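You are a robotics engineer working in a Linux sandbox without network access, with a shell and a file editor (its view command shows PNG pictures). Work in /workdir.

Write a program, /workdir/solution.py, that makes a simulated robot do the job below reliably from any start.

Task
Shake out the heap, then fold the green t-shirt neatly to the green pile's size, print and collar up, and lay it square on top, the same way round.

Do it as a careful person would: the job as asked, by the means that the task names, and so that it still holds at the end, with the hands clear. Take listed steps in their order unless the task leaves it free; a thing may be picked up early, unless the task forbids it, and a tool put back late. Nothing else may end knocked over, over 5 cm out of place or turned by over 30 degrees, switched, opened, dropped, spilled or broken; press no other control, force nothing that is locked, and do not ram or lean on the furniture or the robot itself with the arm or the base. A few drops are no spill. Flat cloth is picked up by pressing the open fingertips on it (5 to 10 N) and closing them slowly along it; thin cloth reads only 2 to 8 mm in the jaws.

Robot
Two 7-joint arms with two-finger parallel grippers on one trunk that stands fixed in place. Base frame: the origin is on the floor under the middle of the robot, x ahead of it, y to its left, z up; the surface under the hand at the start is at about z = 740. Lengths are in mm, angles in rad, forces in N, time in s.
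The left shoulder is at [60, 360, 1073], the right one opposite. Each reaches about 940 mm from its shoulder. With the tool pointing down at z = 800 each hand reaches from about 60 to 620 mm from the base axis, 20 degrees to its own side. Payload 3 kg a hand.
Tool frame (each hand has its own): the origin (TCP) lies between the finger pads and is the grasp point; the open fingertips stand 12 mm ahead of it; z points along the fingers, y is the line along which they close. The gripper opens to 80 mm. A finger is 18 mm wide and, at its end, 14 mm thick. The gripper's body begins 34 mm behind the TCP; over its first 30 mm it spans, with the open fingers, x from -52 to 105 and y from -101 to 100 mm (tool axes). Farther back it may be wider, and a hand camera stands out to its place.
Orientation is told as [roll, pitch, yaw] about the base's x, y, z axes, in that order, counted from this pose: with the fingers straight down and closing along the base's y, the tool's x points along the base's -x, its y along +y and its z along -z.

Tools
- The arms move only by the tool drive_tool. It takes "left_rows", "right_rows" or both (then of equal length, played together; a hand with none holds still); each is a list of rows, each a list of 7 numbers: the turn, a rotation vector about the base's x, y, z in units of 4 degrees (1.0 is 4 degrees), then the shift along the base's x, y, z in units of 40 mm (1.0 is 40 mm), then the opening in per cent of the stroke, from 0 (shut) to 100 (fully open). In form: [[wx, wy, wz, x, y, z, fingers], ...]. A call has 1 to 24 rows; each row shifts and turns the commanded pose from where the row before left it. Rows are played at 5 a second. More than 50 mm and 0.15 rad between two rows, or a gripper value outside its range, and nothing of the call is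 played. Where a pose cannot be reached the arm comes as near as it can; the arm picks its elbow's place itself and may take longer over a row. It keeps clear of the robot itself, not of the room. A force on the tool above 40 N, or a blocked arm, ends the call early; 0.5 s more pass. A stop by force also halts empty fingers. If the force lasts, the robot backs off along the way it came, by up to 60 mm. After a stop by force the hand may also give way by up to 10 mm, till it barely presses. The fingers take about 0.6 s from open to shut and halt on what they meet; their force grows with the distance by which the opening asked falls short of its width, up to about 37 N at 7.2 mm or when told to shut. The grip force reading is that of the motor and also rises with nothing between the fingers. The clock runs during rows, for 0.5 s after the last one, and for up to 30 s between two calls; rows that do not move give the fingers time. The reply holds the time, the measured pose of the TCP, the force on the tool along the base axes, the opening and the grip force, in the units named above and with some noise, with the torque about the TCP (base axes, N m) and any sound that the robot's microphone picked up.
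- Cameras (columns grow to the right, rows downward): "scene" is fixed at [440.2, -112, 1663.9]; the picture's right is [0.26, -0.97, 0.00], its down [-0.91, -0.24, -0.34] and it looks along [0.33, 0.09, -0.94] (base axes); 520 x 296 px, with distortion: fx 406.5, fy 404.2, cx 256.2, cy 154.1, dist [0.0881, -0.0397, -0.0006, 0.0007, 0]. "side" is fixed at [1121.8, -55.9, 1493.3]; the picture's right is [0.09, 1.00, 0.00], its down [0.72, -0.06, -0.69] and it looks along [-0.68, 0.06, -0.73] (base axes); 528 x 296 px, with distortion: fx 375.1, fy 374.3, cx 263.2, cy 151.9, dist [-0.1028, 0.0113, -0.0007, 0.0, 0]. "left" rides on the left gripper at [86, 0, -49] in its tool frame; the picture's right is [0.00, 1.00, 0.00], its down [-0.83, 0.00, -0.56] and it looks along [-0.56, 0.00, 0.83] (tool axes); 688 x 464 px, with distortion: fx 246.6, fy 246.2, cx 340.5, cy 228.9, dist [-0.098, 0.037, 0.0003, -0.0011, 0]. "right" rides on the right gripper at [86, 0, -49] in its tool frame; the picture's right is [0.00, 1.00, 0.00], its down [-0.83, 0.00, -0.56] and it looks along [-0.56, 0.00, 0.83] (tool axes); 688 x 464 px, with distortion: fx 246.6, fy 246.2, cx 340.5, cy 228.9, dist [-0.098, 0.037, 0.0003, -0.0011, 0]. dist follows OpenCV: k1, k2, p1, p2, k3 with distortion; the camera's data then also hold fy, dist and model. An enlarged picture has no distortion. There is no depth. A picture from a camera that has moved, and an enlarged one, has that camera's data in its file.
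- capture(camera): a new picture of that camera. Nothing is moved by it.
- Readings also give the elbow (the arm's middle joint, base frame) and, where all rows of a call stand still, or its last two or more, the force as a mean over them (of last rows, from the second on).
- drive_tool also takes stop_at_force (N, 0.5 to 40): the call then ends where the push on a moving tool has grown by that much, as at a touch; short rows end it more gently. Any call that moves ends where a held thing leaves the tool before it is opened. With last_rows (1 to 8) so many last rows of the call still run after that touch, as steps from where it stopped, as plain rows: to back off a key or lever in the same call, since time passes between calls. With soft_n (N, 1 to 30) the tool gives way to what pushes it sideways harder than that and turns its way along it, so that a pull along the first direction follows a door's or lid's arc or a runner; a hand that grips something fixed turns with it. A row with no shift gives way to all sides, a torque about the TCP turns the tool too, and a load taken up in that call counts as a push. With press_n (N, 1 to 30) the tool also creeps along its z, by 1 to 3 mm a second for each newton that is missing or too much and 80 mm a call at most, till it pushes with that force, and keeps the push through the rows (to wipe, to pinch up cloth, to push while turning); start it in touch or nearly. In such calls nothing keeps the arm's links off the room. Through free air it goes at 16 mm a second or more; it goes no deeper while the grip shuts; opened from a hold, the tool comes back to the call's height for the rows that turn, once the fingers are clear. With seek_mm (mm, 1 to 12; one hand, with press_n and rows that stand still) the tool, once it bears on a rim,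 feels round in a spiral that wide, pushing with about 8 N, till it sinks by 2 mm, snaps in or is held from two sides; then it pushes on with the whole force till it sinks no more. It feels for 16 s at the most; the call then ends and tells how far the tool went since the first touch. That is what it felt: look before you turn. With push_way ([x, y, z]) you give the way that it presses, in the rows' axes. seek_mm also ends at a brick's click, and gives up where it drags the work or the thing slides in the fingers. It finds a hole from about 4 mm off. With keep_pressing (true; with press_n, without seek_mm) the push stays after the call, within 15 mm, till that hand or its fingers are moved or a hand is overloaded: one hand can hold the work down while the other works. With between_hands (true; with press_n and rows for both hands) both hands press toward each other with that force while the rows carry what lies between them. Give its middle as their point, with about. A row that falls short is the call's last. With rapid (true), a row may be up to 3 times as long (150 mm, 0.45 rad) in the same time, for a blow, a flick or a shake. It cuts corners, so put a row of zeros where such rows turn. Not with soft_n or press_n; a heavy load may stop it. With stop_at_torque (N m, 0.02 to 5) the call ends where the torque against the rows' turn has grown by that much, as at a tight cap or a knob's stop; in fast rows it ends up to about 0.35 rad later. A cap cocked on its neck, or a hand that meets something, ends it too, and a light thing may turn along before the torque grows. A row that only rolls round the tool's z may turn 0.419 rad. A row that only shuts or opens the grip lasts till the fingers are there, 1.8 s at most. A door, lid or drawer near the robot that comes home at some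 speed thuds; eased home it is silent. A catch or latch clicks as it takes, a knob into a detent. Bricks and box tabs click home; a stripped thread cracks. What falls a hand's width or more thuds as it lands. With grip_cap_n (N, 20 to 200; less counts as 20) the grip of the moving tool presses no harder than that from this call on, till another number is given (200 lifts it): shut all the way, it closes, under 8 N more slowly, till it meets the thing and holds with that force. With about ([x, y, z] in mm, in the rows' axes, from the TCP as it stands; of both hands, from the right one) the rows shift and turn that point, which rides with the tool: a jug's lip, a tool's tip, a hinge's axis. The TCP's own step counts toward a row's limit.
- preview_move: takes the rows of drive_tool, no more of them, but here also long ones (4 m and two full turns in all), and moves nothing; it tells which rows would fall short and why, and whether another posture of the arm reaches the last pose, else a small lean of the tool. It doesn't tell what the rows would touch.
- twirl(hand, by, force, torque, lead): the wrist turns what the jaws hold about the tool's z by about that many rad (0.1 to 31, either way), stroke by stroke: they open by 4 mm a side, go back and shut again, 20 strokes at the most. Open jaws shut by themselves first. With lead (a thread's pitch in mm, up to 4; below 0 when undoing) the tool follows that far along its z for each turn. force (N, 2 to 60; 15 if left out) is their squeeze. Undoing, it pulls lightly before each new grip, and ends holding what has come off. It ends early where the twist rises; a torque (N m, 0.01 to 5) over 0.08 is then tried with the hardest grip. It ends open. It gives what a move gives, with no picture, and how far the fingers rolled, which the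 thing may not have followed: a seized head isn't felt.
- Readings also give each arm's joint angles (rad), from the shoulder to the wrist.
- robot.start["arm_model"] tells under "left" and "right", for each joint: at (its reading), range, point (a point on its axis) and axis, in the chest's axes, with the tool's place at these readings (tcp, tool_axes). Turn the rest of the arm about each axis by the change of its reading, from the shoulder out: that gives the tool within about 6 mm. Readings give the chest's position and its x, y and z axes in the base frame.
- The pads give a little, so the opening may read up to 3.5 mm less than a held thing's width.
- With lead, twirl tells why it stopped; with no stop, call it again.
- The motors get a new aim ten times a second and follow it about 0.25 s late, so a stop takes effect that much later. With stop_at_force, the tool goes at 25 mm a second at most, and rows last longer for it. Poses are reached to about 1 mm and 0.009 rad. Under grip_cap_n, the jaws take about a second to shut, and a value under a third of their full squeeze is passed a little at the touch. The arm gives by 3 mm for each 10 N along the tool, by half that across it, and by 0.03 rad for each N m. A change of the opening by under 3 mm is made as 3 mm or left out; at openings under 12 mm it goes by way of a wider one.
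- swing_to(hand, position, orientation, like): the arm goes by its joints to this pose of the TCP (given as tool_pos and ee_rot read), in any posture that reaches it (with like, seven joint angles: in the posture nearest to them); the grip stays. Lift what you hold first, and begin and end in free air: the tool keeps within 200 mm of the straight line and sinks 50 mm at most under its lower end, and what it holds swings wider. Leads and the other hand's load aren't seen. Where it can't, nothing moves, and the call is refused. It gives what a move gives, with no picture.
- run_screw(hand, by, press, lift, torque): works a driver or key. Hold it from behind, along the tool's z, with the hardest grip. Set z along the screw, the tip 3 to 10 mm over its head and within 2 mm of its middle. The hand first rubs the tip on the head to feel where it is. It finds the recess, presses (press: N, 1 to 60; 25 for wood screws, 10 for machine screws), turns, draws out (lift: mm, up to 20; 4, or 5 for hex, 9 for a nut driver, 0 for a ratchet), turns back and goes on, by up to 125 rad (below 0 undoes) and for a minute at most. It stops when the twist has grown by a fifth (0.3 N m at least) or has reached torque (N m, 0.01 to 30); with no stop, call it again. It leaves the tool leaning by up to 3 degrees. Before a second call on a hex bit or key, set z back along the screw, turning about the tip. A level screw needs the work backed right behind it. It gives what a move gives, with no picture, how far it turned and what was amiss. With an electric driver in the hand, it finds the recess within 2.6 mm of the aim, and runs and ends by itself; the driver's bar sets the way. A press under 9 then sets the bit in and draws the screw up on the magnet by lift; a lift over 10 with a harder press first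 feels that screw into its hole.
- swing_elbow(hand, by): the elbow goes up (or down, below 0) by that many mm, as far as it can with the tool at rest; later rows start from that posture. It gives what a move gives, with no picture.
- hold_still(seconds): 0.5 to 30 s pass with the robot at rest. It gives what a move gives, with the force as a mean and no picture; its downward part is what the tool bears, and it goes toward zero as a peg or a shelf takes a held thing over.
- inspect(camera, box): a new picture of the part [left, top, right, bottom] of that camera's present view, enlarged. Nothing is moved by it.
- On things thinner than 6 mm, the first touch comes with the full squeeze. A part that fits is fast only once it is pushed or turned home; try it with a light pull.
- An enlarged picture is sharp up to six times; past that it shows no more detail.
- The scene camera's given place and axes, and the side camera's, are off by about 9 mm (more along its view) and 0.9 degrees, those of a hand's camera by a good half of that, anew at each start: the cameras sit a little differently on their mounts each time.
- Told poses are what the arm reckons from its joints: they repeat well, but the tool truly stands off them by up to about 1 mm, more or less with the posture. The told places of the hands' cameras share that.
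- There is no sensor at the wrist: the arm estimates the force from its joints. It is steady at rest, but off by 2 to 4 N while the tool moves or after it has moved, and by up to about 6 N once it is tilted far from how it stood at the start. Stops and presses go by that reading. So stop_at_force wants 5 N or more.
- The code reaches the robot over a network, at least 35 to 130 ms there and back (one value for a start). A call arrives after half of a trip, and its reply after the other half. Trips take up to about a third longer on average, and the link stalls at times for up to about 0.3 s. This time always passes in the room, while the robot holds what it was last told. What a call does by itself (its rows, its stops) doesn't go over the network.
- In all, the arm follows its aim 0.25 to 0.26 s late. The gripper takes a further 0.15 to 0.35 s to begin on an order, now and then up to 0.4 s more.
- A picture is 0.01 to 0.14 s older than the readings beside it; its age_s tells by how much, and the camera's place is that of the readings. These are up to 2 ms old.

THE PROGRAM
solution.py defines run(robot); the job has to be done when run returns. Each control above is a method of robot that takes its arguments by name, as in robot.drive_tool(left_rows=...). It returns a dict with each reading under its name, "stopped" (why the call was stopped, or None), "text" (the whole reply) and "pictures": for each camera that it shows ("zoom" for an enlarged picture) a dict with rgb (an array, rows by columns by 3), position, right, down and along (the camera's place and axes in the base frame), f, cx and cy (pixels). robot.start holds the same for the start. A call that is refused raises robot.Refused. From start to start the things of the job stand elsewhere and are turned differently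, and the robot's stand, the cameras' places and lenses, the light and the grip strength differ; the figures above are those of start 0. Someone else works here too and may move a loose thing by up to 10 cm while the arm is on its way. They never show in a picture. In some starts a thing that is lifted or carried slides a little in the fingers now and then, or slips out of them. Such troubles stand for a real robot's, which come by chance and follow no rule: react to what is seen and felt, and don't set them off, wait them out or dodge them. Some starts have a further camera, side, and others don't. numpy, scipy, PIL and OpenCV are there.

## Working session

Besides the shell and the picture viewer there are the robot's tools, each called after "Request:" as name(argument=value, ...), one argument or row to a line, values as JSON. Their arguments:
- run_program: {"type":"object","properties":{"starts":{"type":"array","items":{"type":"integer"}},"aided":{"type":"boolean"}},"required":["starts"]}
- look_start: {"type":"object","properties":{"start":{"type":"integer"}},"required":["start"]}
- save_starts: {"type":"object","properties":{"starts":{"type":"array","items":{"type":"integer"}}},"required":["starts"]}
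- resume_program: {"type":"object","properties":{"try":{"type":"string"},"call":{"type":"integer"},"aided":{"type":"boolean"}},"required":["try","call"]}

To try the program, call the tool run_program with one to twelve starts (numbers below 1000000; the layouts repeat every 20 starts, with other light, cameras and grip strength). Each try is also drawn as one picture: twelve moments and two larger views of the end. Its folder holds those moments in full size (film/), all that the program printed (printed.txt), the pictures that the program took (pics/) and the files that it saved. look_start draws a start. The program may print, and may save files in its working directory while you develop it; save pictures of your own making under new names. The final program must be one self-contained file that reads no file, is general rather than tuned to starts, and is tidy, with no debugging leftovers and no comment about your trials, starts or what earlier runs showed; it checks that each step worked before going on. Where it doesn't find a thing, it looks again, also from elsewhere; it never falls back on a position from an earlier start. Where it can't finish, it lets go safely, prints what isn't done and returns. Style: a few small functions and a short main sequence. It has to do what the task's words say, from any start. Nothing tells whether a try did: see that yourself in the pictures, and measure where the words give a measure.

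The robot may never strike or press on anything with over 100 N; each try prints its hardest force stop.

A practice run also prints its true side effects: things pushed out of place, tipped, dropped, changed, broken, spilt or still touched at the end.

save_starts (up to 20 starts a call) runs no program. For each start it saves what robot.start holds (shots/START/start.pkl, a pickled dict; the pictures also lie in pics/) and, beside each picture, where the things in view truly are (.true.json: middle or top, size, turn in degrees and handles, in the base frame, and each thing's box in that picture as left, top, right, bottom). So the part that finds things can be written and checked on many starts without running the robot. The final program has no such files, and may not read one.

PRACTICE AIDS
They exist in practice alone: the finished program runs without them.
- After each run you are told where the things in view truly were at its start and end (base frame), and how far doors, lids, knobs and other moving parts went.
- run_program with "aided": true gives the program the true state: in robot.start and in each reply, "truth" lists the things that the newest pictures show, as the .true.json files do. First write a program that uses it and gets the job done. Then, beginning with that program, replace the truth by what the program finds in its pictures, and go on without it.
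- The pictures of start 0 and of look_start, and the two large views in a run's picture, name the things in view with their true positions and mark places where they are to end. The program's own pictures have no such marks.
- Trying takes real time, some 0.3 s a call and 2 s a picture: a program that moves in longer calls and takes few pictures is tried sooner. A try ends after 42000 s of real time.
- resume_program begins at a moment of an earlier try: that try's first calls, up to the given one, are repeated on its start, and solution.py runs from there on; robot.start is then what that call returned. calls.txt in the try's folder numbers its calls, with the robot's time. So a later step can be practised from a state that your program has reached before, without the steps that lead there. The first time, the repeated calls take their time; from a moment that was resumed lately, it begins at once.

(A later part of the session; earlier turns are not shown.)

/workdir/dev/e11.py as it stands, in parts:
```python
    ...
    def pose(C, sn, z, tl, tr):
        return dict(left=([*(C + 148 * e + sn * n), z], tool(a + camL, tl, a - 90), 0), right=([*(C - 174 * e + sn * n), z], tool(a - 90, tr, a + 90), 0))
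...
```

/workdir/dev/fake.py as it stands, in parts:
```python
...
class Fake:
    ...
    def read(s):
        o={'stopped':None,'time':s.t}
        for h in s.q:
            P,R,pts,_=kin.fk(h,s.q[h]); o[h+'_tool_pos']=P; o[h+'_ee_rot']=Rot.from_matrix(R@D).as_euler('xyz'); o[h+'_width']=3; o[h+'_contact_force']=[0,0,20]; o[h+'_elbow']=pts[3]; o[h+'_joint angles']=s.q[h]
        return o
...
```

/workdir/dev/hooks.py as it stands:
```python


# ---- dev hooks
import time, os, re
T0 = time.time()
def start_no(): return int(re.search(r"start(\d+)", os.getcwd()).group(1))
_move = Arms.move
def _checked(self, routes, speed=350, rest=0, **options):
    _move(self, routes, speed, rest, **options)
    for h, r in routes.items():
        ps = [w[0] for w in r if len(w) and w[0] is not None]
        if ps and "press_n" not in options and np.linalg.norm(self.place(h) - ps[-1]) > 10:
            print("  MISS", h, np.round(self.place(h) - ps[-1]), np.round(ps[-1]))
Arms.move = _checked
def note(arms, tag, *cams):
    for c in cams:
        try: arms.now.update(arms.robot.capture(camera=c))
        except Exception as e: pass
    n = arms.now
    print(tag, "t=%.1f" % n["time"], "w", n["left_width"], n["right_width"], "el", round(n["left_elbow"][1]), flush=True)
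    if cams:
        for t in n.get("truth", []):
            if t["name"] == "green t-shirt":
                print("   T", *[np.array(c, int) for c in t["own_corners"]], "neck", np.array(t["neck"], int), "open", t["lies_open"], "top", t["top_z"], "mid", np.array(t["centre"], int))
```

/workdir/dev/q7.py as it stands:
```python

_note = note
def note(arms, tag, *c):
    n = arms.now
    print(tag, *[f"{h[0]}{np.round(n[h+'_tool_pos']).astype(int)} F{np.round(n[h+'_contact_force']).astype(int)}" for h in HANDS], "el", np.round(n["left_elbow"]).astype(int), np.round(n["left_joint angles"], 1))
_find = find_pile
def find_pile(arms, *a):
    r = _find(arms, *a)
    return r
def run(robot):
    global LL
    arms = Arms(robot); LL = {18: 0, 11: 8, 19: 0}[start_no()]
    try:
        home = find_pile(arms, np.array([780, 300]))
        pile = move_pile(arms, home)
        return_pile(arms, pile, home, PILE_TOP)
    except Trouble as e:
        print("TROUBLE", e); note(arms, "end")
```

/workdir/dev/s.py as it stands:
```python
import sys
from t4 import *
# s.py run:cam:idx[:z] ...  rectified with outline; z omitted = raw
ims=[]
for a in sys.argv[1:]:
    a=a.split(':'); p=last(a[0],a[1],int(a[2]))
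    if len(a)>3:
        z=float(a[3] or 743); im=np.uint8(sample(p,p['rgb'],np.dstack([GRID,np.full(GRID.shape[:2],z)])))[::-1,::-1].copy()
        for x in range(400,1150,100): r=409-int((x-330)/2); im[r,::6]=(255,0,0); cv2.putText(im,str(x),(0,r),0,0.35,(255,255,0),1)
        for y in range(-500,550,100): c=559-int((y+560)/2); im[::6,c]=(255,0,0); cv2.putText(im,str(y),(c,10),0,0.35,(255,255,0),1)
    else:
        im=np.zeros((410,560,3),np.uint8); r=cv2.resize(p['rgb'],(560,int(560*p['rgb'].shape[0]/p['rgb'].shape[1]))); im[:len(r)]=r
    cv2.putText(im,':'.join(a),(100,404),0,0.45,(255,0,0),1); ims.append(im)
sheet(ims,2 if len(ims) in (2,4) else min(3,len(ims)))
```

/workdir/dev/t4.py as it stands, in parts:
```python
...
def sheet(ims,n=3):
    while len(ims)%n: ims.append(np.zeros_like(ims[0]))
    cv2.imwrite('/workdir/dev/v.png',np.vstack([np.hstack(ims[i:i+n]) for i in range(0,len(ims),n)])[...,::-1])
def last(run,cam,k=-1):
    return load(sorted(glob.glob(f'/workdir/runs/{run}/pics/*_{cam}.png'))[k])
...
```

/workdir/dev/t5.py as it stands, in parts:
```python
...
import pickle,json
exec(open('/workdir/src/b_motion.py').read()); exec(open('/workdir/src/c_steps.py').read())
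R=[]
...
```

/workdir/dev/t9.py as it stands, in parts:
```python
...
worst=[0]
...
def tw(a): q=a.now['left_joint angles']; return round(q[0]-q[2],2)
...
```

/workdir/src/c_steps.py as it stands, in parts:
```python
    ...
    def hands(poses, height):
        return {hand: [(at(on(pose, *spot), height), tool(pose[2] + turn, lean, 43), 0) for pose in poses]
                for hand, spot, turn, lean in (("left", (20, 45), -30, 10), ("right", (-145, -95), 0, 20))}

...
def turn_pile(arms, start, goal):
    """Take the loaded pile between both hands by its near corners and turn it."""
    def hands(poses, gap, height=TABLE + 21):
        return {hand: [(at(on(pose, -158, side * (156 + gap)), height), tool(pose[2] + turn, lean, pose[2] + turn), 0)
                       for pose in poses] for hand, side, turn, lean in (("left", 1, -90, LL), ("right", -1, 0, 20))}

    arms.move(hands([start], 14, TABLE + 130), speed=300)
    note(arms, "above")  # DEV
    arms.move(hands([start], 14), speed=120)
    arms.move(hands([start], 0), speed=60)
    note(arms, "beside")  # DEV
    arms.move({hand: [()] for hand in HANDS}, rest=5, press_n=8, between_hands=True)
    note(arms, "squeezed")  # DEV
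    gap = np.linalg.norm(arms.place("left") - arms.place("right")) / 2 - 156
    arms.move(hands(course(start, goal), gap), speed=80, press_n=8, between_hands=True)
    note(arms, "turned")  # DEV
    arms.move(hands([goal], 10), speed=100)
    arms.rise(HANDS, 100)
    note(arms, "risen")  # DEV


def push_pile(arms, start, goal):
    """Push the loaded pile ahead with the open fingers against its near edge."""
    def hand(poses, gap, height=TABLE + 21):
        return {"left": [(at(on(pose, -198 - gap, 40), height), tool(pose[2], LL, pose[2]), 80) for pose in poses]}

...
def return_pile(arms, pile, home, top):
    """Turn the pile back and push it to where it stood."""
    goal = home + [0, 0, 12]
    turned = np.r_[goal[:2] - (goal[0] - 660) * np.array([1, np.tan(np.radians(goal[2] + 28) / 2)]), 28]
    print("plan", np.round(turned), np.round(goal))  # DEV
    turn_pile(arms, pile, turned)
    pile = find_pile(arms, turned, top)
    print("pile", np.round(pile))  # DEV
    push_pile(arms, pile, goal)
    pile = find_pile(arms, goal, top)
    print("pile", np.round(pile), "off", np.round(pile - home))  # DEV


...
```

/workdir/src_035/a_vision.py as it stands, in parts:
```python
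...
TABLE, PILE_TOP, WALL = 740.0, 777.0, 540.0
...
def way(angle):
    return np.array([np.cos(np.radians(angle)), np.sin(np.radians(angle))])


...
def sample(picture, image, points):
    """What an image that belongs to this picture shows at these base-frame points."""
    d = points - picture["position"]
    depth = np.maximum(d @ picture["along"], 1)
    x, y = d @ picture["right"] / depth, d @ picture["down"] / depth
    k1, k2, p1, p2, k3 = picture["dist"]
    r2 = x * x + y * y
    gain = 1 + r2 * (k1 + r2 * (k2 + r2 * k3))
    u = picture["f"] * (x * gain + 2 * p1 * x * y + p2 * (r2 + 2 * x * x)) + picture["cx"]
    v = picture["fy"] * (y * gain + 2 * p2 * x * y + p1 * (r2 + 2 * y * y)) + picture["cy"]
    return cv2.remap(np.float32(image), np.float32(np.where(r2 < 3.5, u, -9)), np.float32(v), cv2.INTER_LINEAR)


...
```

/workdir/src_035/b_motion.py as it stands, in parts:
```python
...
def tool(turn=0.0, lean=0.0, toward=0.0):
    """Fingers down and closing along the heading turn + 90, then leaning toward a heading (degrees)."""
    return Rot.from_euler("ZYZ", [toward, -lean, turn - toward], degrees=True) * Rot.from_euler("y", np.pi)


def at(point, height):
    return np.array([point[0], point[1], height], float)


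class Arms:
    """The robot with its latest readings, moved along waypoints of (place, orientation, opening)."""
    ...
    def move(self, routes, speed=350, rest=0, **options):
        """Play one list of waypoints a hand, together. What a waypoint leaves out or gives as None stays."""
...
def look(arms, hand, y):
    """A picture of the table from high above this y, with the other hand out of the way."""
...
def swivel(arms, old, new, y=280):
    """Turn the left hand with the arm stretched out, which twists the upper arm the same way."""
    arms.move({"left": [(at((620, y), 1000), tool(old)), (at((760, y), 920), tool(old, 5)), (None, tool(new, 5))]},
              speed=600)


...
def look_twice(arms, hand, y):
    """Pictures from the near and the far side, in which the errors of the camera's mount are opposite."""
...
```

Request:
run_program(
  starts=[18,11],
  aided=true,
)

```text
start 18: the program ran to its end; ended at 50 s after 28 calls; force stops 0; side effects: staff pile was pushed out of place; staff pile is still touched; staff pile is still touched; picture: runs/037_start18/film.png
truly, at the start (base frame, mm): green t-shirt middle [698.0, -233.0, 784.0], its own corners (two of the hem, then the upper outer ends) [[792.0, -225.0, 743.0], [688.0, -251.0, 742.0], [779.0, -108.0, 752.0], [767.0, -292.0, 741.0]], the middle of its top edge [589.0, -201.0, 744.0], 12% lying open; folded green t-shirt middle [784.0, 341.0, 769.0], turned -97.0 degrees; folded green t-shirt middle [787.0, 329.0, 749.0], turned -100.0 degrees
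truly, at the end (base frame, mm): green t-shirt middle [698.0, -233.0, 784.0], its own corners (two of the hem, then the upper outer ends) [[792.0, -225.0, 743.0], [688.0, -251.0, 742.0], [779.0, -108.0, 752.0], [767.0, -292.0, 741.0]], the middle of its top edge [589.0, -201.0, 744.0], 12% lying open; folded green t-shirt middle [660.0, 310.0, 749.0], turned -58.0 degrees; folded green t-shirt middle [673.0, 307.0, 769.0], turned -64.0 degrees
twist 0.69 l[ 590  300 1220] F[ 0 -1  0] r[ 590 -219 1220] F[ 1 -1 -1] el [ 132  351 1391] [ 0.  -0.   0.1  1.7  0.   1.5  0.1]
pile [590. 315.  80.]
plan [660. 303.  28.] [787. 342.   6.]
above l[394 190 870] F[0 0 2] r[729 131 870] F[-2  0  0] el [ 106  327 1395] [ 0.2 -0.1  0.3  2.8  0.1  0.4  0.2]
beside l[408 188 762] F[-1  0  1] r[715 132 760] F[ 1 -2  0] el [ 234  299 1342] [ 0.3  0.3  0.1  2.7 -0.3  0.1  0.5]
squeezed l[414 187 761] F[-2  0  0] r[711 131 762] F[ 2 -2  2] el [ 236  299 1341] [ 0.3  0.4  0.1  2.7 -0.3  0.1  0.5]
TROUBLE stopped in row 19 (left hand): the arm was blocked (forearm on something outside); the commanded pose is now the measured one
end l[451 358 762] F[-4  6  5] r[591  89 760] F[-2 -5  1] el [ 243  409 1339] [-0.4  0.4  0.2  2.7 -0.6  0.1 -0.6]

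start 11: the program ran to its end; ended at 51 s after 28 calls; force stops 0; side effects: staff pile was pushed out of place; staff pile is still touched; staff pile is still touched; picture: runs/037_start11/film.png
truly, at the start (base frame, mm): green t-shirt middle [682.0, -187.0, 784.0], its own corners (two of the hem, then the upper outer ends) [[588.0, -195.0, 743.0], [692.0, -169.0, 742.0], [601.0, -313.0, 752.0], [613.0, -128.0, 741.0]], the middle of its top edge [791.0, -219.0, 744.0], 12% lying open; folded green t-shirt middle [781.0, 270.0, 769.0], turned -109.0 degrees; folded green t-shirt middle [780.0, 271.0, 749.0], turned -112.0 degrees
truly, at the end (base frame, mm): green t-shirt middle [682.0, -187.0, 784.0], its own corners (two of the hem, then the upper outer ends) [[588.0, -195.0, 743.0], [692.0, -169.0, 742.0], [601.0, -313.0, 752.0], [613.0, -128.0, 741.0]], the middle of its top edge [791.0, -219.0, 744.0], 12% lying open; folded green t-shirt middle [646.0, 253.0, 749.0], turned -53.0 degrees; folded green t-shirt middle [646.0, 260.0, 769.0], turned -53.0 degrees
twist 0.83 l[ 590  300 1221] F[-3  0  1] r[ 591 -220 1220] F[1 0 0] el [ 130  352 1392] [ 0.1 -0.   0.1  1.7  0.   1.5  0.1]
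pile [588. 315.  80.]
plan [660. 246.  28.] [783. 270.  -6.]
above l[392 191 870] F[-1 -1  2] r[726 129 869] F[ 1 -1 -1] el [  98  328 1396] [ 0.2 -0.1  0.3  2.9 -0.   0.2  0.4]
beside l[406 187 761] F[-2  0  3] r[713 131 762] F[2 0 0] el [ 242  287 1334] [ 0.5  0.4 -0.2  2.6 -1.2 -0.1  1.3]
squeezed l[411 187 762] F[-5  2  3] r[708 132 762] F[ 4 -2  0] el [ 244  292 1334] [ 0.4  0.4 -0.2  2.6 -1.2 -0.   1.3]
TROUBLE stopped in row 17 (left hand): the arm was blocked (forearm on something outside); the commanded pose is now the measured one
end l[432 281 761] F[-4  5  5] r[611  38 762] F[ 4 -5  0] el [ 256  414 1328] [-0.4  0.4  0.3  2.7 -1.1  0.   0.1]
```

```bash
cd /workdir/dev; cat > t11.py <<'E'
from t9 import *
def note(a,tag,*c):
    print(f"  {tag}: el<={worst[0]:.0f} el={np.round(a.now['left_elbow']).astype(int)} q={np.round(a.now['left_joint angles'],1)}"); worst[0]=0
S.note=note
for LL,t in ((0,0),(8,0),(15,0),(0,0.8),(8,0.8),(15,0.8),(0,1.5),(10,1.5)):
    S.LL=LL; print(LL,t)
    f=Fake(); a=Arms(f); a.move({'left':[(at((590,300),1220),tool(0,-5))]}); f.q['left'][0]+=t/2; f.q['left'][2]-=t/2; a.now=f.read()
    S.turn_pile(a,np.array([590,315,80.]),np.array([660,303,28.]))
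E
python3 t11.py | grep -v "short\|squeezed"
```

```text
0 0
  above: el<=352 el=[ 108  328 1395] q=[ 0.2 -0.1  0.2  2.8  0.   0.4  0.3]
  beside: el<=323 el=[ 234  297 1342] q=[ 0.3  0.3  0.1  2.7 -0.3  0.1  0.5]
  turned: el<=414 el=[ 241  414 1339] q=[-0.4  0.4  0.2  2.7 -0.6  0.1 -0.6]
  risen: el<=417 el=[ 132  350 1391] q=[-0.9 -0.   0.8  2.8  0.1  0.4 -1.2]
8 0
  above: el<=352 el=[ 101  328 1395] q=[ 0.2 -0.1  0.3  2.9 -0.1  0.2  0.4]
  beside: el<=328 el=[ 244  290 1334] q=[ 0.4  0.4 -0.2  2.6 -1.2 -0.1  1.3]
  turned: el<=487 el=[ 230  487 1321] q=[-0.8  0.5  0.5  2.6 -1.   0.1 -0.4]
  risen: el<=491 el=[ 119  460 1378] q=[-1.8  0.3  1.6  2.8 -0.4  0.3 -0.9]
15 0
  above: el<=353 el=[ 102  322 1395] q=[-0.1 -0.1  0.5  2.9 -0.3  0.   0.6]
  beside: el<=415 el=[ 273  415 1314] q=[-0.5  0.5  0.7  2.6 -1.9  0.3  1.8]
  turned: el<=445 el=[ 286  443 1294] q=[-0.4  0.6  0.1  2.3 -2.4 -0.3  1. ]
  risen: el<=450 el=[ 232  399 1348] q=[-0.2  0.3 -0.1  2.3 -2.5 -0.5  1.2]
0 0.8
  above: el<=380 el=[ 113  338 1395] q=[ 0.6 -0.1 -0.2  2.8 -0.   0.4  0.3]
  beside: el<=323 el=[ 218  265 1342] q=[ 0.6  0.3 -0.1  2.7  0.2  0.1  0.1]
  turned: el<=380 el=[ 243  380 1343] q=[-0.1  0.3  0.1  2.7 -0.2  0.1 -0.9]
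  risen: el<=384 el=[ 132  359 1392] q=[-0.4 -0.   0.3  2.8  0.   0.4 -1.1]
8 0.8
  above: el<=386 el=[ 109  341 1395] q=[ 0.6 -0.1 -0.1  2.9 -0.2  0.2  0.5]
  beside: el<=327 el=[ 227  264 1337] q=[ 0.6  0.4 -0.2  2.7 -0.5 -0.1  0.7]
  turned: el<=479 el=[ 232  479 1324] q=[-0.8  0.5  0.5  2.7 -1.   0.1 -0.5]
  risen: el<=483 el=[ 120  455 1380] q=[-1.8  0.3  1.6  2.8 -0.4  0.3 -0.9]
15 0.8
  above: el<=390 el=[ 112  339 1395] q=[ 0.3 -0.1  0.1  2.9 -0.6  0.1  0.8]
  beside: el<=338 el=[ 262  338 1329] q=[ 0.   0.4  0.2  2.5 -2.   0.1  2.1]
  turned: el<=461 el=[ 283  461 1289] q=[-0.5  0.6  0.3  2.2 -2.9 -0.3  1.5]
  risen: el<=467 el=[ 226  432 1345] q=[-0.6  0.3  0.3  2.3 -2.8 -0.5  1.5]
0 1.5
  above: el<=409 el=[ 118  349 1394] q=[ 1.  -0.1 -0.5  2.8 -0.1  0.4  0.4]
  beside: el<=323 el=[ 203  236 1339] q=[ 0.8  0.4 -0.2  2.7  0.6  0.1 -0.2]
  turned: el<=347 el=[ 243  347 1343] q=[ 0.1  0.3 -0.1  2.7  0.2  0.1 -1.3]
  risen: el<=367 el=[ 132  367 1392] q=[ 0.3 -0.  -0.3  2.8 -0.   0.4 -1.1]
10 1.5
  above: el<=420 el=[ 115  352 1395] q=[ 0.8 -0.1 -0.4  2.9 -0.4  0.2  0.6]
  beside: el<=329 el=[ 222  252 1335] q=[ 0.7  0.4 -0.3  2.8 -0.3 -0.2  0.6]
  turned: el<=493 el=[ 229  493 1319] q=[-0.9  0.5  0.5  2.7 -1.   0.1 -0.4]
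  risen: el<=497 el=[ 115  478 1372] q=[-1.8  0.3  1.6  2.8 -0.5  0.3 -0.9]
```

```bash
cd /workdir; python3 - <<'E'
s=open('src/c_steps.py').read()
s=s.replace('(("left", 1, -90, LL), ("right", -1, 0, 20))','(("left", 1, -90, 0), ("right", -1, 0, 20))')
s=s.replace('''    arms.move(hands([start], 14, TABLE + 130), speed=300)''','''    swivel(arms, SW, start[2] - 90, y=170)
    arms.move(hands([start], 14, TABLE + 130), speed=300)''')
s=s.replace('''    turned = np.r_[goal[:2] - (goal[0] - 660) * np.array([1, np.tan(np.radians(goal[2] + 28) / 2)]), 28]''','''    turned = np.r_[goal[:2] - 75 * way((goal[2] + 28) / 2), 28]''')
s=s.replace('tool(pose[2], LL, pose[2]), 80)','tool(pose[2]), 80)')
s=s.replace("at((760, y), 920), tool(old, 5)), (None, tool(new, 5))]},\n              speed=600","XX")
open('src/c_steps.py','w').write(s)
E
bash dev/mk.sh src/a_vision.py src/b_motion.py src/c_steps.py dev/hooks.py dev/q7.py; cd dev; cat > t11.py <<'E'
from t9 import *
def note(a,tag,*c):
    q=a.now['left_joint angles']
    if tag not in('squeezed',): print(f"{tag[:5]} {worst[0]:.0f}/{q[0]-q[2]:.1f}/{q[5]:.1f}",end=' | '); worst[0]=0
S.note=note
for SW in (-110,-140):
  for t in (-0.35,0.35):
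    for home in ([836,265,7],[841,276,-17],[820,330,11],[784,341,-7],[738,303,17],[735,323,-7],[710,288,1]):
        S.SW=SW; print(SW,t,home,end=' ')
        f=Fake(); a=Arms(f); a.move({'left':[(at((590,300),1220),tool(0,-5))]}); f.q['left'][0]+=t/2; f.q['left'][2]-=t/2; a.now=f.read()
        goal=np.array(home,float)+[0,0,15]; Q=np.r_[goal[:2] - 75 * way((goal[2] + 28) / 2), 28]
        S.turn_pile(a,np.array([590,315,80.]),Q); look_twice(a,'left',Q[1]); note(a,'look'); S.push_pile(a,Q,goal); look(a,'left',300); note(a,'look'); print()
E
python3 t11.py | grep -v "short" | cut -c1-230
```

```text
-110 -0.35 [836, 265, 7] above 352/0.4/0.4 | besid 323/0.4/0.1 | turne 374/-0.4/0.3 | risen 378/-0.7/0.5 | twist 362/-0.4/1.6 | twist 341/-0.3/1.6 | look 347/-0.2/1.6 | above 341/-0.2/0.6 | pushe 340/-0.2/0.5 | twist 350/-0.3/1.6 
-110 -0.35 [841, 276, -17] above 352/0.4/0.4 | besid 323/0.4/0.1 | turne 386/-0.4/0.3 | risen 389/-0.7/0.5 | twist 367/-0.4/1.6 | twist 345/-0.3/1.6 | look 350/-0.3/1.6 | above 344/-0.2/0.6 | pushe 396/-0.5/0.5 | twist 396/-0.4/1.
-110 -0.35 [820, 330, 11] above 352/0.4/0.4 | besid 323/0.4/0.1 | turne 402/-0.5/0.3 | risen 405/-0.8/0.5 | twist 372/-0.4/1.6 | twist 350/-0.3/1.6 | look 355/-0.3/1.6 | above 349/-0.3/0.5 | pushe 358/-0.2/0.4 | twist 356/-0.4/1.6
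-110 -0.35 [784, 341, -7] above 352/0.4/0.4 | besid 323/0.4/0.1 | turne 409/-0.5/0.2 | risen 413/-1.0/0.4 | twist 367/-0.7/1.6 | twist 352/-0.4/1.6 | twist 353/-0.3/1.6 | look 359/-0.3/1.6 | above 351/-0.3/0.5 | pushe 402/-0.5/0.4
-110 -0.35 [738, 303, 17] above 352/0.4/0.4 | besid 323/0.4/0.1 | turne 382/-0.4/0.1 | risen 385/-1.1/0.4 | twist 364/-0.8/1.6 | twist 346/-0.4/1.6 | twist 346/-0.3/1.6 | look 351/-0.3/1.6 | above 345/-0.3/0.5 | pushe 340/-0.2/0.3
-110 -0.35 [735, 323, -7] above 352/0.4/0.4 | besid 323/0.4/0.1 | turne 398/-0.4/0.1 | risen 401/-1.3/0.4 | twist 376/-1.0/1.6 | twist 350/-0.5/1.6 | twist 350/-0.3/1.6 | look 356/-0.3/1.6 | above 349/-0.4/0.4 | pushe 399/-0.5/0.3
-110 -0.35 [710, 288, 1] above 352/0.4/0.4 | besid 323/0.4/0.1 | turne 375/-0.3/0.1 | risen 378/-1.3/0.4 | twist 382/-1.1/1.6 | twist 352/-0.5/1.6 | twist 345/-0.3/1.6 | look 351/-0.3/1.6 | above 344/-0.4/0.4 | pushe 370/-0.4/0.2 
-110 0.35 [836, 265, 7] above 352/1.2/0.4 | besid 323/0.8/0.1 | turne 323/0.2/0.3 | risen 338/0.3/0.5 | twist 349/-0.1/1.6 | look 342/-0.0/1.6 | above 341/0.0/0.6 | pushe 327/-0.0/0.5 | look 351/-0.3/1.6 | 
-110 0.35 [841, 276, -17] above 352/1.2/0.4 | besid 323/0.8/0.1 | turne 335/0.2/0.3 | risen 346/0.2/0.5 | look 353/0.4/1.6 | above 347/0.4/0.6 | pushe 358/-0.1/0.5 | look 359/-0.2/1.6 | 
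-110 0.35 [820, 330, 11] above 352/1.2/0.4 | besid 323/0.8/0.1 | turne 352/0.1/0.3 | risen 358/0.1/0.5 | look 359/0.2/1.6 | above 352/0.2/0.5 | pushe 326/0.1/0.4 | look 352/0.1/1.6 | 
-110 0.35 [784, 341, -7] above 352/1.2/0.4 | besid 323/0.8/0.1 | turne 365/0.0/0.2 | risen 369/0.1/0.4 | look 364/0.1/1.6 | above 354/0.0/0.5 | pushe 382/-0.3/0.3 | twist 381/-0.3/1.6 | look 0/-0.3/1.6 | 
-110 0.35 [738, 303, 17] above 352/1.2/0.4 | besid 323/0.8/0.1 | turne 342/0.1/0.1 | risen 355/0.2/0.4 | look 358/0.1/1.6 | above 348/0.0/0.5 | pushe 323/0.1/0.3 | look 351/-0.1/1.6 | 
-110 0.35 [735, 323, -7] above 352/1.2/0.4 | besid 323/0.8/0.1 | turne 360/0.0/0.1 | risen 364/0.0/0.4 | look 361/-0.1/1.6 | above 351/-0.2/0.4 | pushe 388/-0.4/0.3 | twist 386/-0.4/1.6 | twist 350/-0.3/1.6 | look 0/-0.3/1.6 | 
-110 0.35 [710, 288, 1] above 352/1.2/0.4 | besid 323/0.8/0.1 | turne 341/0.1/0.1 | risen 357/0.1/0.4 | look 358/-0.0/1.6 | above 346/-0.1/0.4 | pushe 356/-0.2/0.2 | twist 354/-0.4/1.6 | twist 350/-0.3/1.6 | look 0/-0.3/1.6 | 
-140 -0.35 [836, 265, 7] above 352/0.6/0.4 | besid 323/0.5/0.1 | turne 361/-0.2/0.3 | risen 366/-0.4/0.5 | twist 356/-0.3/1.6 | look 347/-0.3/1.6 | above 341/-0.2/0.6 | pushe 341/-0.2/0.5 | twist 350/-0.4/1.6 | twist 350/-0.3/1.6 
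-140 -0.35 [841, 276, -17] above 352/0.6/0.4 | besid 323/0.5/0.1 | turne 373/-0.3/0.3 | risen 377/-0.5/0.5 | twist 362/-0.3/1.6 | look 351/-0.3/1.6 | above 344/-0.2/0.6 | pushe 397/-0.5/0.5 | twist 397/-0.4/1.6 | twist 350/-0.3/1.
-140 -0.35 [820, 330, 11] above 352/0.6/0.4 | besid 323/0.5/0.1 | turne 389/-0.3/0.3 | risen 393/-0.6/0.5 | twist 368/-0.4/1.6 | twist 350/-0.3/1.6 | look 355/-0.3/1.6 | above 349/-0.3/0.5 | pushe 358/-0.2/0.4 | twist 355/-0.3/1.6
-140 -0.35 [784, 341, -7] above 352/0.6/0.4 | besid 323/0.5/0.1 | turne 399/-0.4/0.2 | risen 402/-0.8/0.4 | twist 366/-0.4/1.6 | twist 353/-0.3/1.6 | look 359/-0.3/1.6 | above 351/-0.3/0.5 | pushe 403/-0.5/0.4 | twist 401/-0.4/1.6
-140 -0.35 [738, 303, 17] above 352/0.6/0.4 | besid 323/0.5/0.1 | turne 372/-0.2/0.1 | risen 376/-0.8/0.4 | twist 349/-0.5/1.6 | twist 346/-0.3/1.6 | look 351/-0.3/1.6 | above 345/-0.4/0.5 | pushe 340/-0.2/0.3 | twist 350/-0.3/1.6
-140 -0.35 [735, 323, -7] above 352/0.6/0.4 | besid 323/0.5/0.1 | turne 388/-0.3/0.1 | risen 392/-1.0/0.4 | twist 359/-0.7/1.6 | twist 350/-0.4/1.6 | twist 350/-0.3/1.6 | look 356/-0.3/1.6 | above 349/-0.4/0.4 | pushe 398/-0.5/0.3
-140 -0.35 [710, 288, 1] above 352/0.6/0.4 | besid 323/0.5/0.1 | turne 366/-0.1/0.1 | risen 370/-1.0/0.4 | twist 361/-0.7/1.6 | twist 345/-0.4/1.6 | twist 345/-0.3/1.6 | look 350/-0.3/1.6 | above 344/-0.4/0.4 | pushe 368/-0.4/0.2 
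-140 0.35 [836, 265, 7] above 352/1.5/0.4 | besid 323/1.0/0.1 | turne 307/0.4/0.3 | risen 327/0.6/0.5 | twist 351/0.0/1.6 | look 341/0.1/1.6 | above 341/0.1/0.6 | pushe 322/0.0/0.5 | look 351/-0.2/1.6 | 
-140 0.35 [841, 276, -17] above 352/1.5/0.4 | besid 323/1.0/0.1 | turne 318/0.4/0.3 | risen 335/0.5/0.5 | twist 356/-0.0/1.6 | look 346/0.0/1.6 | above 345/0.1/0.6 | pushe 379/-0.3/0.5 | twist 379/-0.4/1.6 | twist 350/-0.3/1.6 | l
-140 0.35 [820, 330, 11] above 352/1.5/0.4 | besid 323/1.0/0.1 | turne 336/0.3/0.3 | risen 348/0.5/0.5 | twist 363/-0.1/1.6 | look 352/-0.0/1.6 | above 350/-0.0/0.5 | pushe 343/-0.1/0.4 | look 351/-0.2/1.6 | 
-140 0.35 [784, 341, -7] above 352/1.5/0.4 | besid 323/1.0/0.1 | turne 350/0.2/0.2 | risen 360/0.4/0.4 | twist 369/-0.1/1.6 | look 356/-0.1/1.6 | above 353/-0.1/0.5 | pushe 391/-0.4/0.3 | twist 389/-0.4/1.6 | twist 350/-0.3/1.6 | 
-140 0.35 [738, 303, 17] above 352/1.5/0.4 | besid 323/1.0/0.1 | turne 329/0.3/0.1 | risen 356/0.6/0.4 | twist 371/-0.1/1.6 | look 348/-0.0/1.6 | above 346/-0.1/0.5 | pushe 327/-0.0/0.3 | look 351/-0.2/1.6 | 
-140 0.35 [735, 323, -7] above 352/1.5/0.4 | besid 323/1.0/0.1 | turne 347/0.2/0.1 | risen 365/0.5/0.4 | look 373/0.4/1.6 | above 360/0.3/0.4 | pushe 363/-0.1/0.2 | look 361/-0.3/1.6 | 
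-140 0.35 [710, 288, 1] above 352/1.5/0.4 | besid 323/1.0/0.1 | turne 329/0.2/0.1 | risen 364/0.7/0.4 | twist 375/-0.1/1.6 | look 347/-0.0/1.6 | above 346/-0.1/0.4 | pushe 357/-0.2/0.2 | twist 354/-0.4/1.6 | twist 350/-0.3/1.6 | l
```

```bash
cd /workdir/dev; cat > t12.py <<'E'
from t9 import *
def loop(a,D,N,Sx,lean,c=-50):
    old,new=c-D/2,c+D/2
    a.move({'left':[(N,tool(old)),(Sx,tool(old,lean)),(None,tool(c,lean)),(None,tool(new,lean)),(N,tool(new)),(None,tool(0,-5))]},speed=700)
for N,Sx,lean in (((590,220,1220),(800,220,900),15),((560,220,1250),(800,220,930),15),((590,220,1220),(760,220,900),5),((590,220,1220),(840,220,950),25)):
  print(N,Sx,lean)
  for t in (-1,0,1):
    for D in (-160,-80,0,80,160):
        f=Fake(); a=Arms(f); a.move({'left':[(at((590,220),1220),tool(0,-5))]}); f.q['left'][0]+=t/2; f.q['left'][2]-=t/2; a.now=f.read()
        a.move({'left':[(at((590,220),1220),tool(0,-5))]},rest=2); t0=tw(a); worst[0]=0
        loop(a,D,np.array(N,float),np.array(Sx,float),lean); print(f"{t0:+.1f} {D:+4d}: {tw(a)-t0:+.2f} el{worst[0]:.0f}",end=' | ')
    print()
E
python3 t12.py | cut -c1-230
```

```text
(590, 220, 1220) (800, 220, 900) 15
-1.0 -160: -2.45 el442 | -1.0  -80: -1.37 el410 | -1.0   +0: -0.26 el375 | -1.0  +80: +0.48 el372 | -1.0 +160: +1.31 el374 | 
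+0.0 -160: -1.79 el392 | +0.0  -80: -0.86 el358 | +0.0   +0: -0.05 el340 | +0.0  +80: +0.77 el345 | +0.0 +160: +1.64 el342 | 
+1.0 -160: -1.48 el343 | +1.0  -80: -0.64 el346 | +1.0   +0: +0.16 el344 | +1.0  +80: +1.17 el356 | +1.0 +160: +2.70 el363 | 
(560, 220, 1250) (800, 220, 930) 15
-1.0 -160: -3.06 el443 | -1.0  -80: -1.68 el412 | -1.0   +0: -0.39 el375 | -1.0  +80: +0.49 el373 | -1.0 +160: +1.33 el370 | 
+0.0 -160: -2.27 el388 | +0.0  -80: -0.95 el356 | +0.0   +0: -0.08 el343 | +0.0  +80: +0.74 el357 | +0.0 +160: +1.70 el366 | 
+1.0 -160: -1.52 el355 | +1.0  -80: -0.65 el361 | +1.0   +0: +0.15 el361 | +1.0  +80: +1.25 el396 | +1.0 +160: +2.65 el360 | 
(590, 220, 1220) (760, 220, 900) 5
-1.0 -160: -2.40 el446 | -1.0  -80: -1.26 el409 | -1.0   +0: -0.23 el376 | -1.0  +80: +0.47 el375 | -1.0 +160: +1.19 el374 | 
+0.0 -160: -1.57 el386 | +0.0  -80: -0.73 el354 | +0.0   +0: -0.03 el340 | +0.0  +80: +0.66 el344 | +0.0 +160: +1.40 el342 | 
+1.0 -160: -1.25 el342 | +1.0  -80: -0.54 el346 | +1.0   +0: +0.14 el344 | +1.0  +80: +1.03 el355 | +1.0 +160: +2.64 el369 | 
(590, 220, 1220) (840, 220, 950) 25
-1.0 -160: -2.62 el434 | -1.0  -80: -1.29 el406 | -1.0   +0: -0.29 el373 | -1.0  +80: +0.45 el371 | -1.0 +160: +1.31 el373 | 
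+0.0 -160: -1.83 el390 | +0.0  -80: -0.90 el359 | +0.0   +0: -0.06 el340 | +0.0  +80: +0.79 el345 | +0.0 +160: +1.73 el342 | 
+1.0 -160: -1.58 el345 | +1.0  -80: -0.70 el346 | +1.0   +0: +0.16 el344 | +1.0  +80: +1.23 el358 | +1.0 +160: +2.70 el364 | 
```

```bash
cd /workdir/dev; python3 s.py 035_start16:side:2 035_start16:right:3:743 035_start16:right:4:743 035_start2:right:3:743 035_start2:right:4:743 035_start13:right:4:743 035_start1:left:8:748 035_start2:left:8:748 035_start16:left:8:748; grep -n "0.6 \* length" ../runs/*/solution.py | head -3 | cut -c1-120
```

```text
../runs/030_start0/solution.py:364:    end = min(925, 457 + 0.6 * length)
../runs/030_start11/solution.py:364:    end = min(925, 457 + 0.6 * length)
../runs/030_start4/solution.py:364:    end = min(925, 457 + 0.6 * length)
```

View /workdir/dev/v.png

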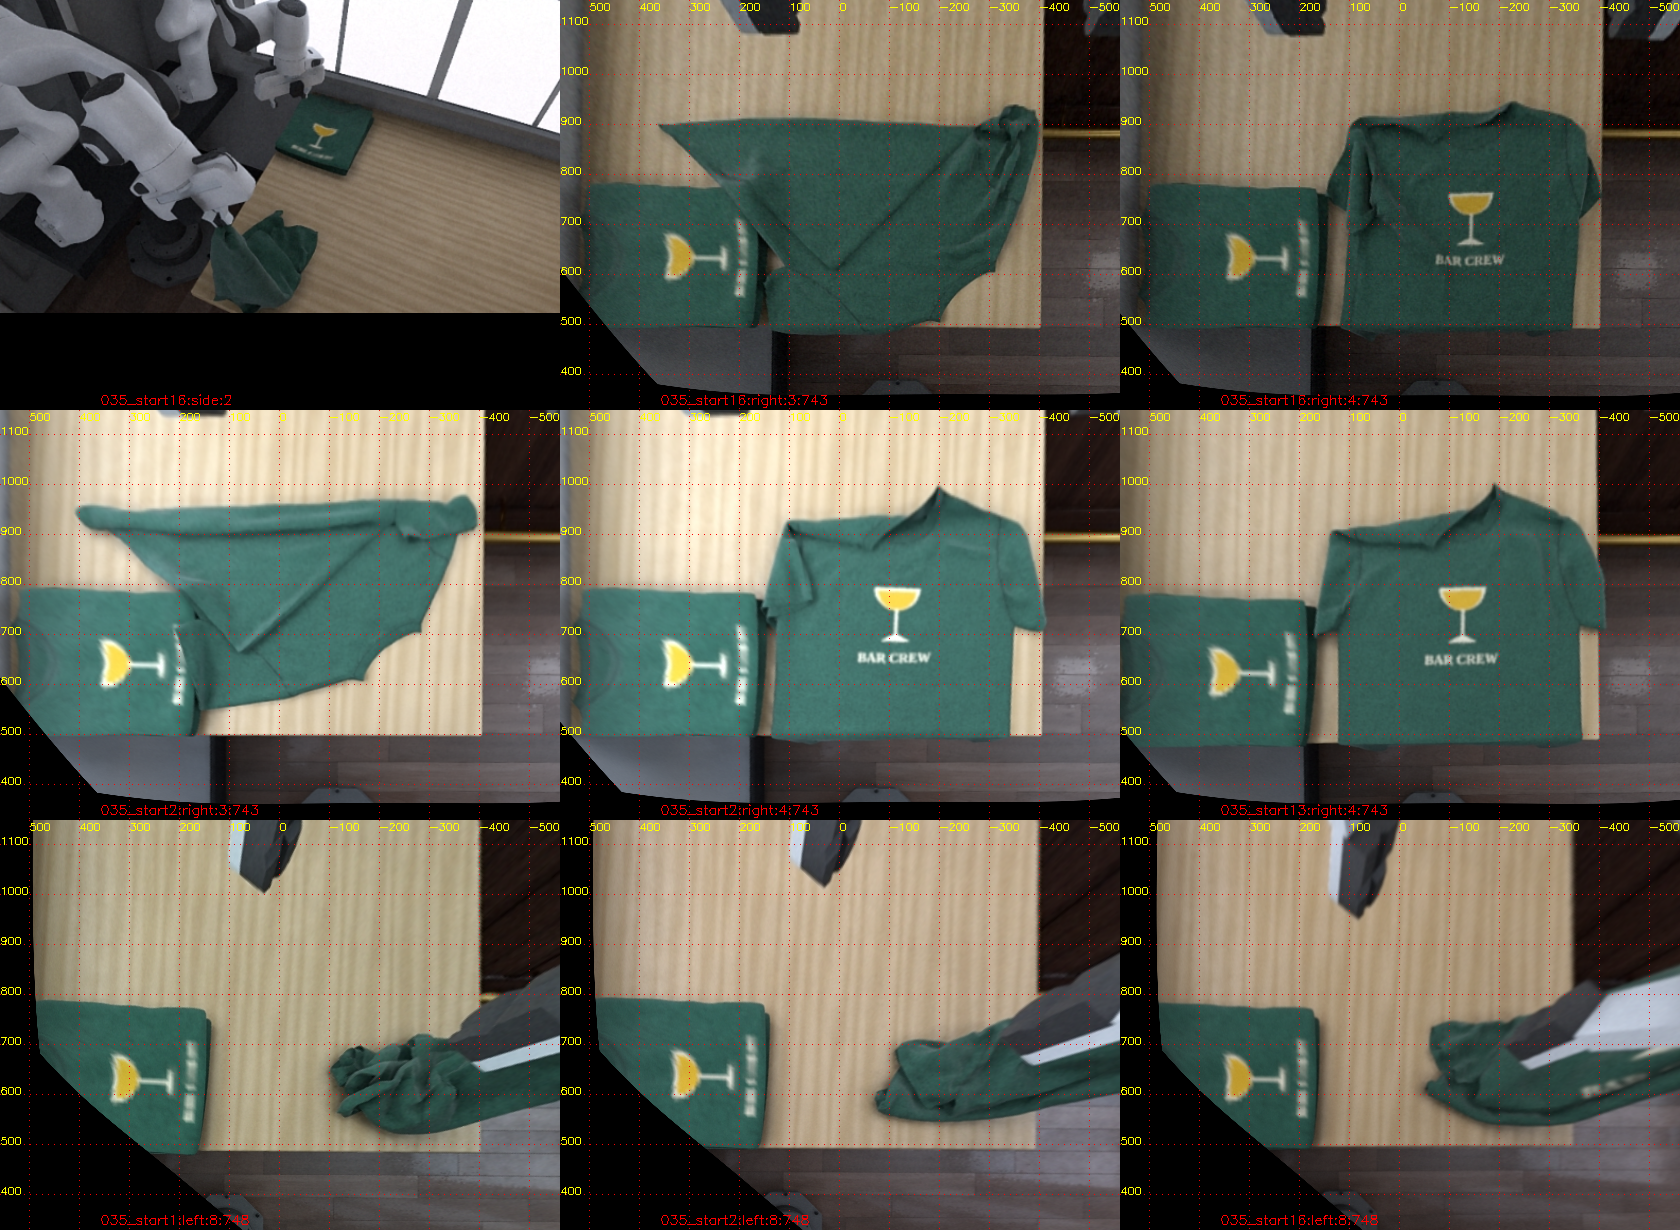

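```bash
cd /workdir/dev; python3 - <<'E'
from t4 import *
ims=[]
for run,cam,k in (('035_start13','side',-2),('035_start13','scene',-1),('035_start13','left',-2),('034_start0','side',-2),('034_start4','side',-2),('034_start11','side',-2),('034_start5','side',-2),('034_start0','scene',-1)):
    try: p=last(run,cam,k)
    except Exception as e: continue
    d=np.array([615,335,790])-p['position']; u=p['cx']+p['f']*(d@p['right'])/(d@p['along']); v=p['cy']+p['f']*(d@p['down'])/(d@p['along']); r=p['f']*290/(d@p['along'])
    im=cv2.getRectSubPix(p['rgb'],(int(2*r),int(2*r)),(float(u),float(v))); im=cv2.resize(im,(480,480),interpolation=cv2.INTER_CUBIC)
    im=np.uint8(np.clip(im*1.4,0,255)); cv2.putText(im,run+cam,(5,470),0,0.5,(255,0,0),1); ims.append(im)
sheet(ims,4)
E
```

```text
(no output)
```

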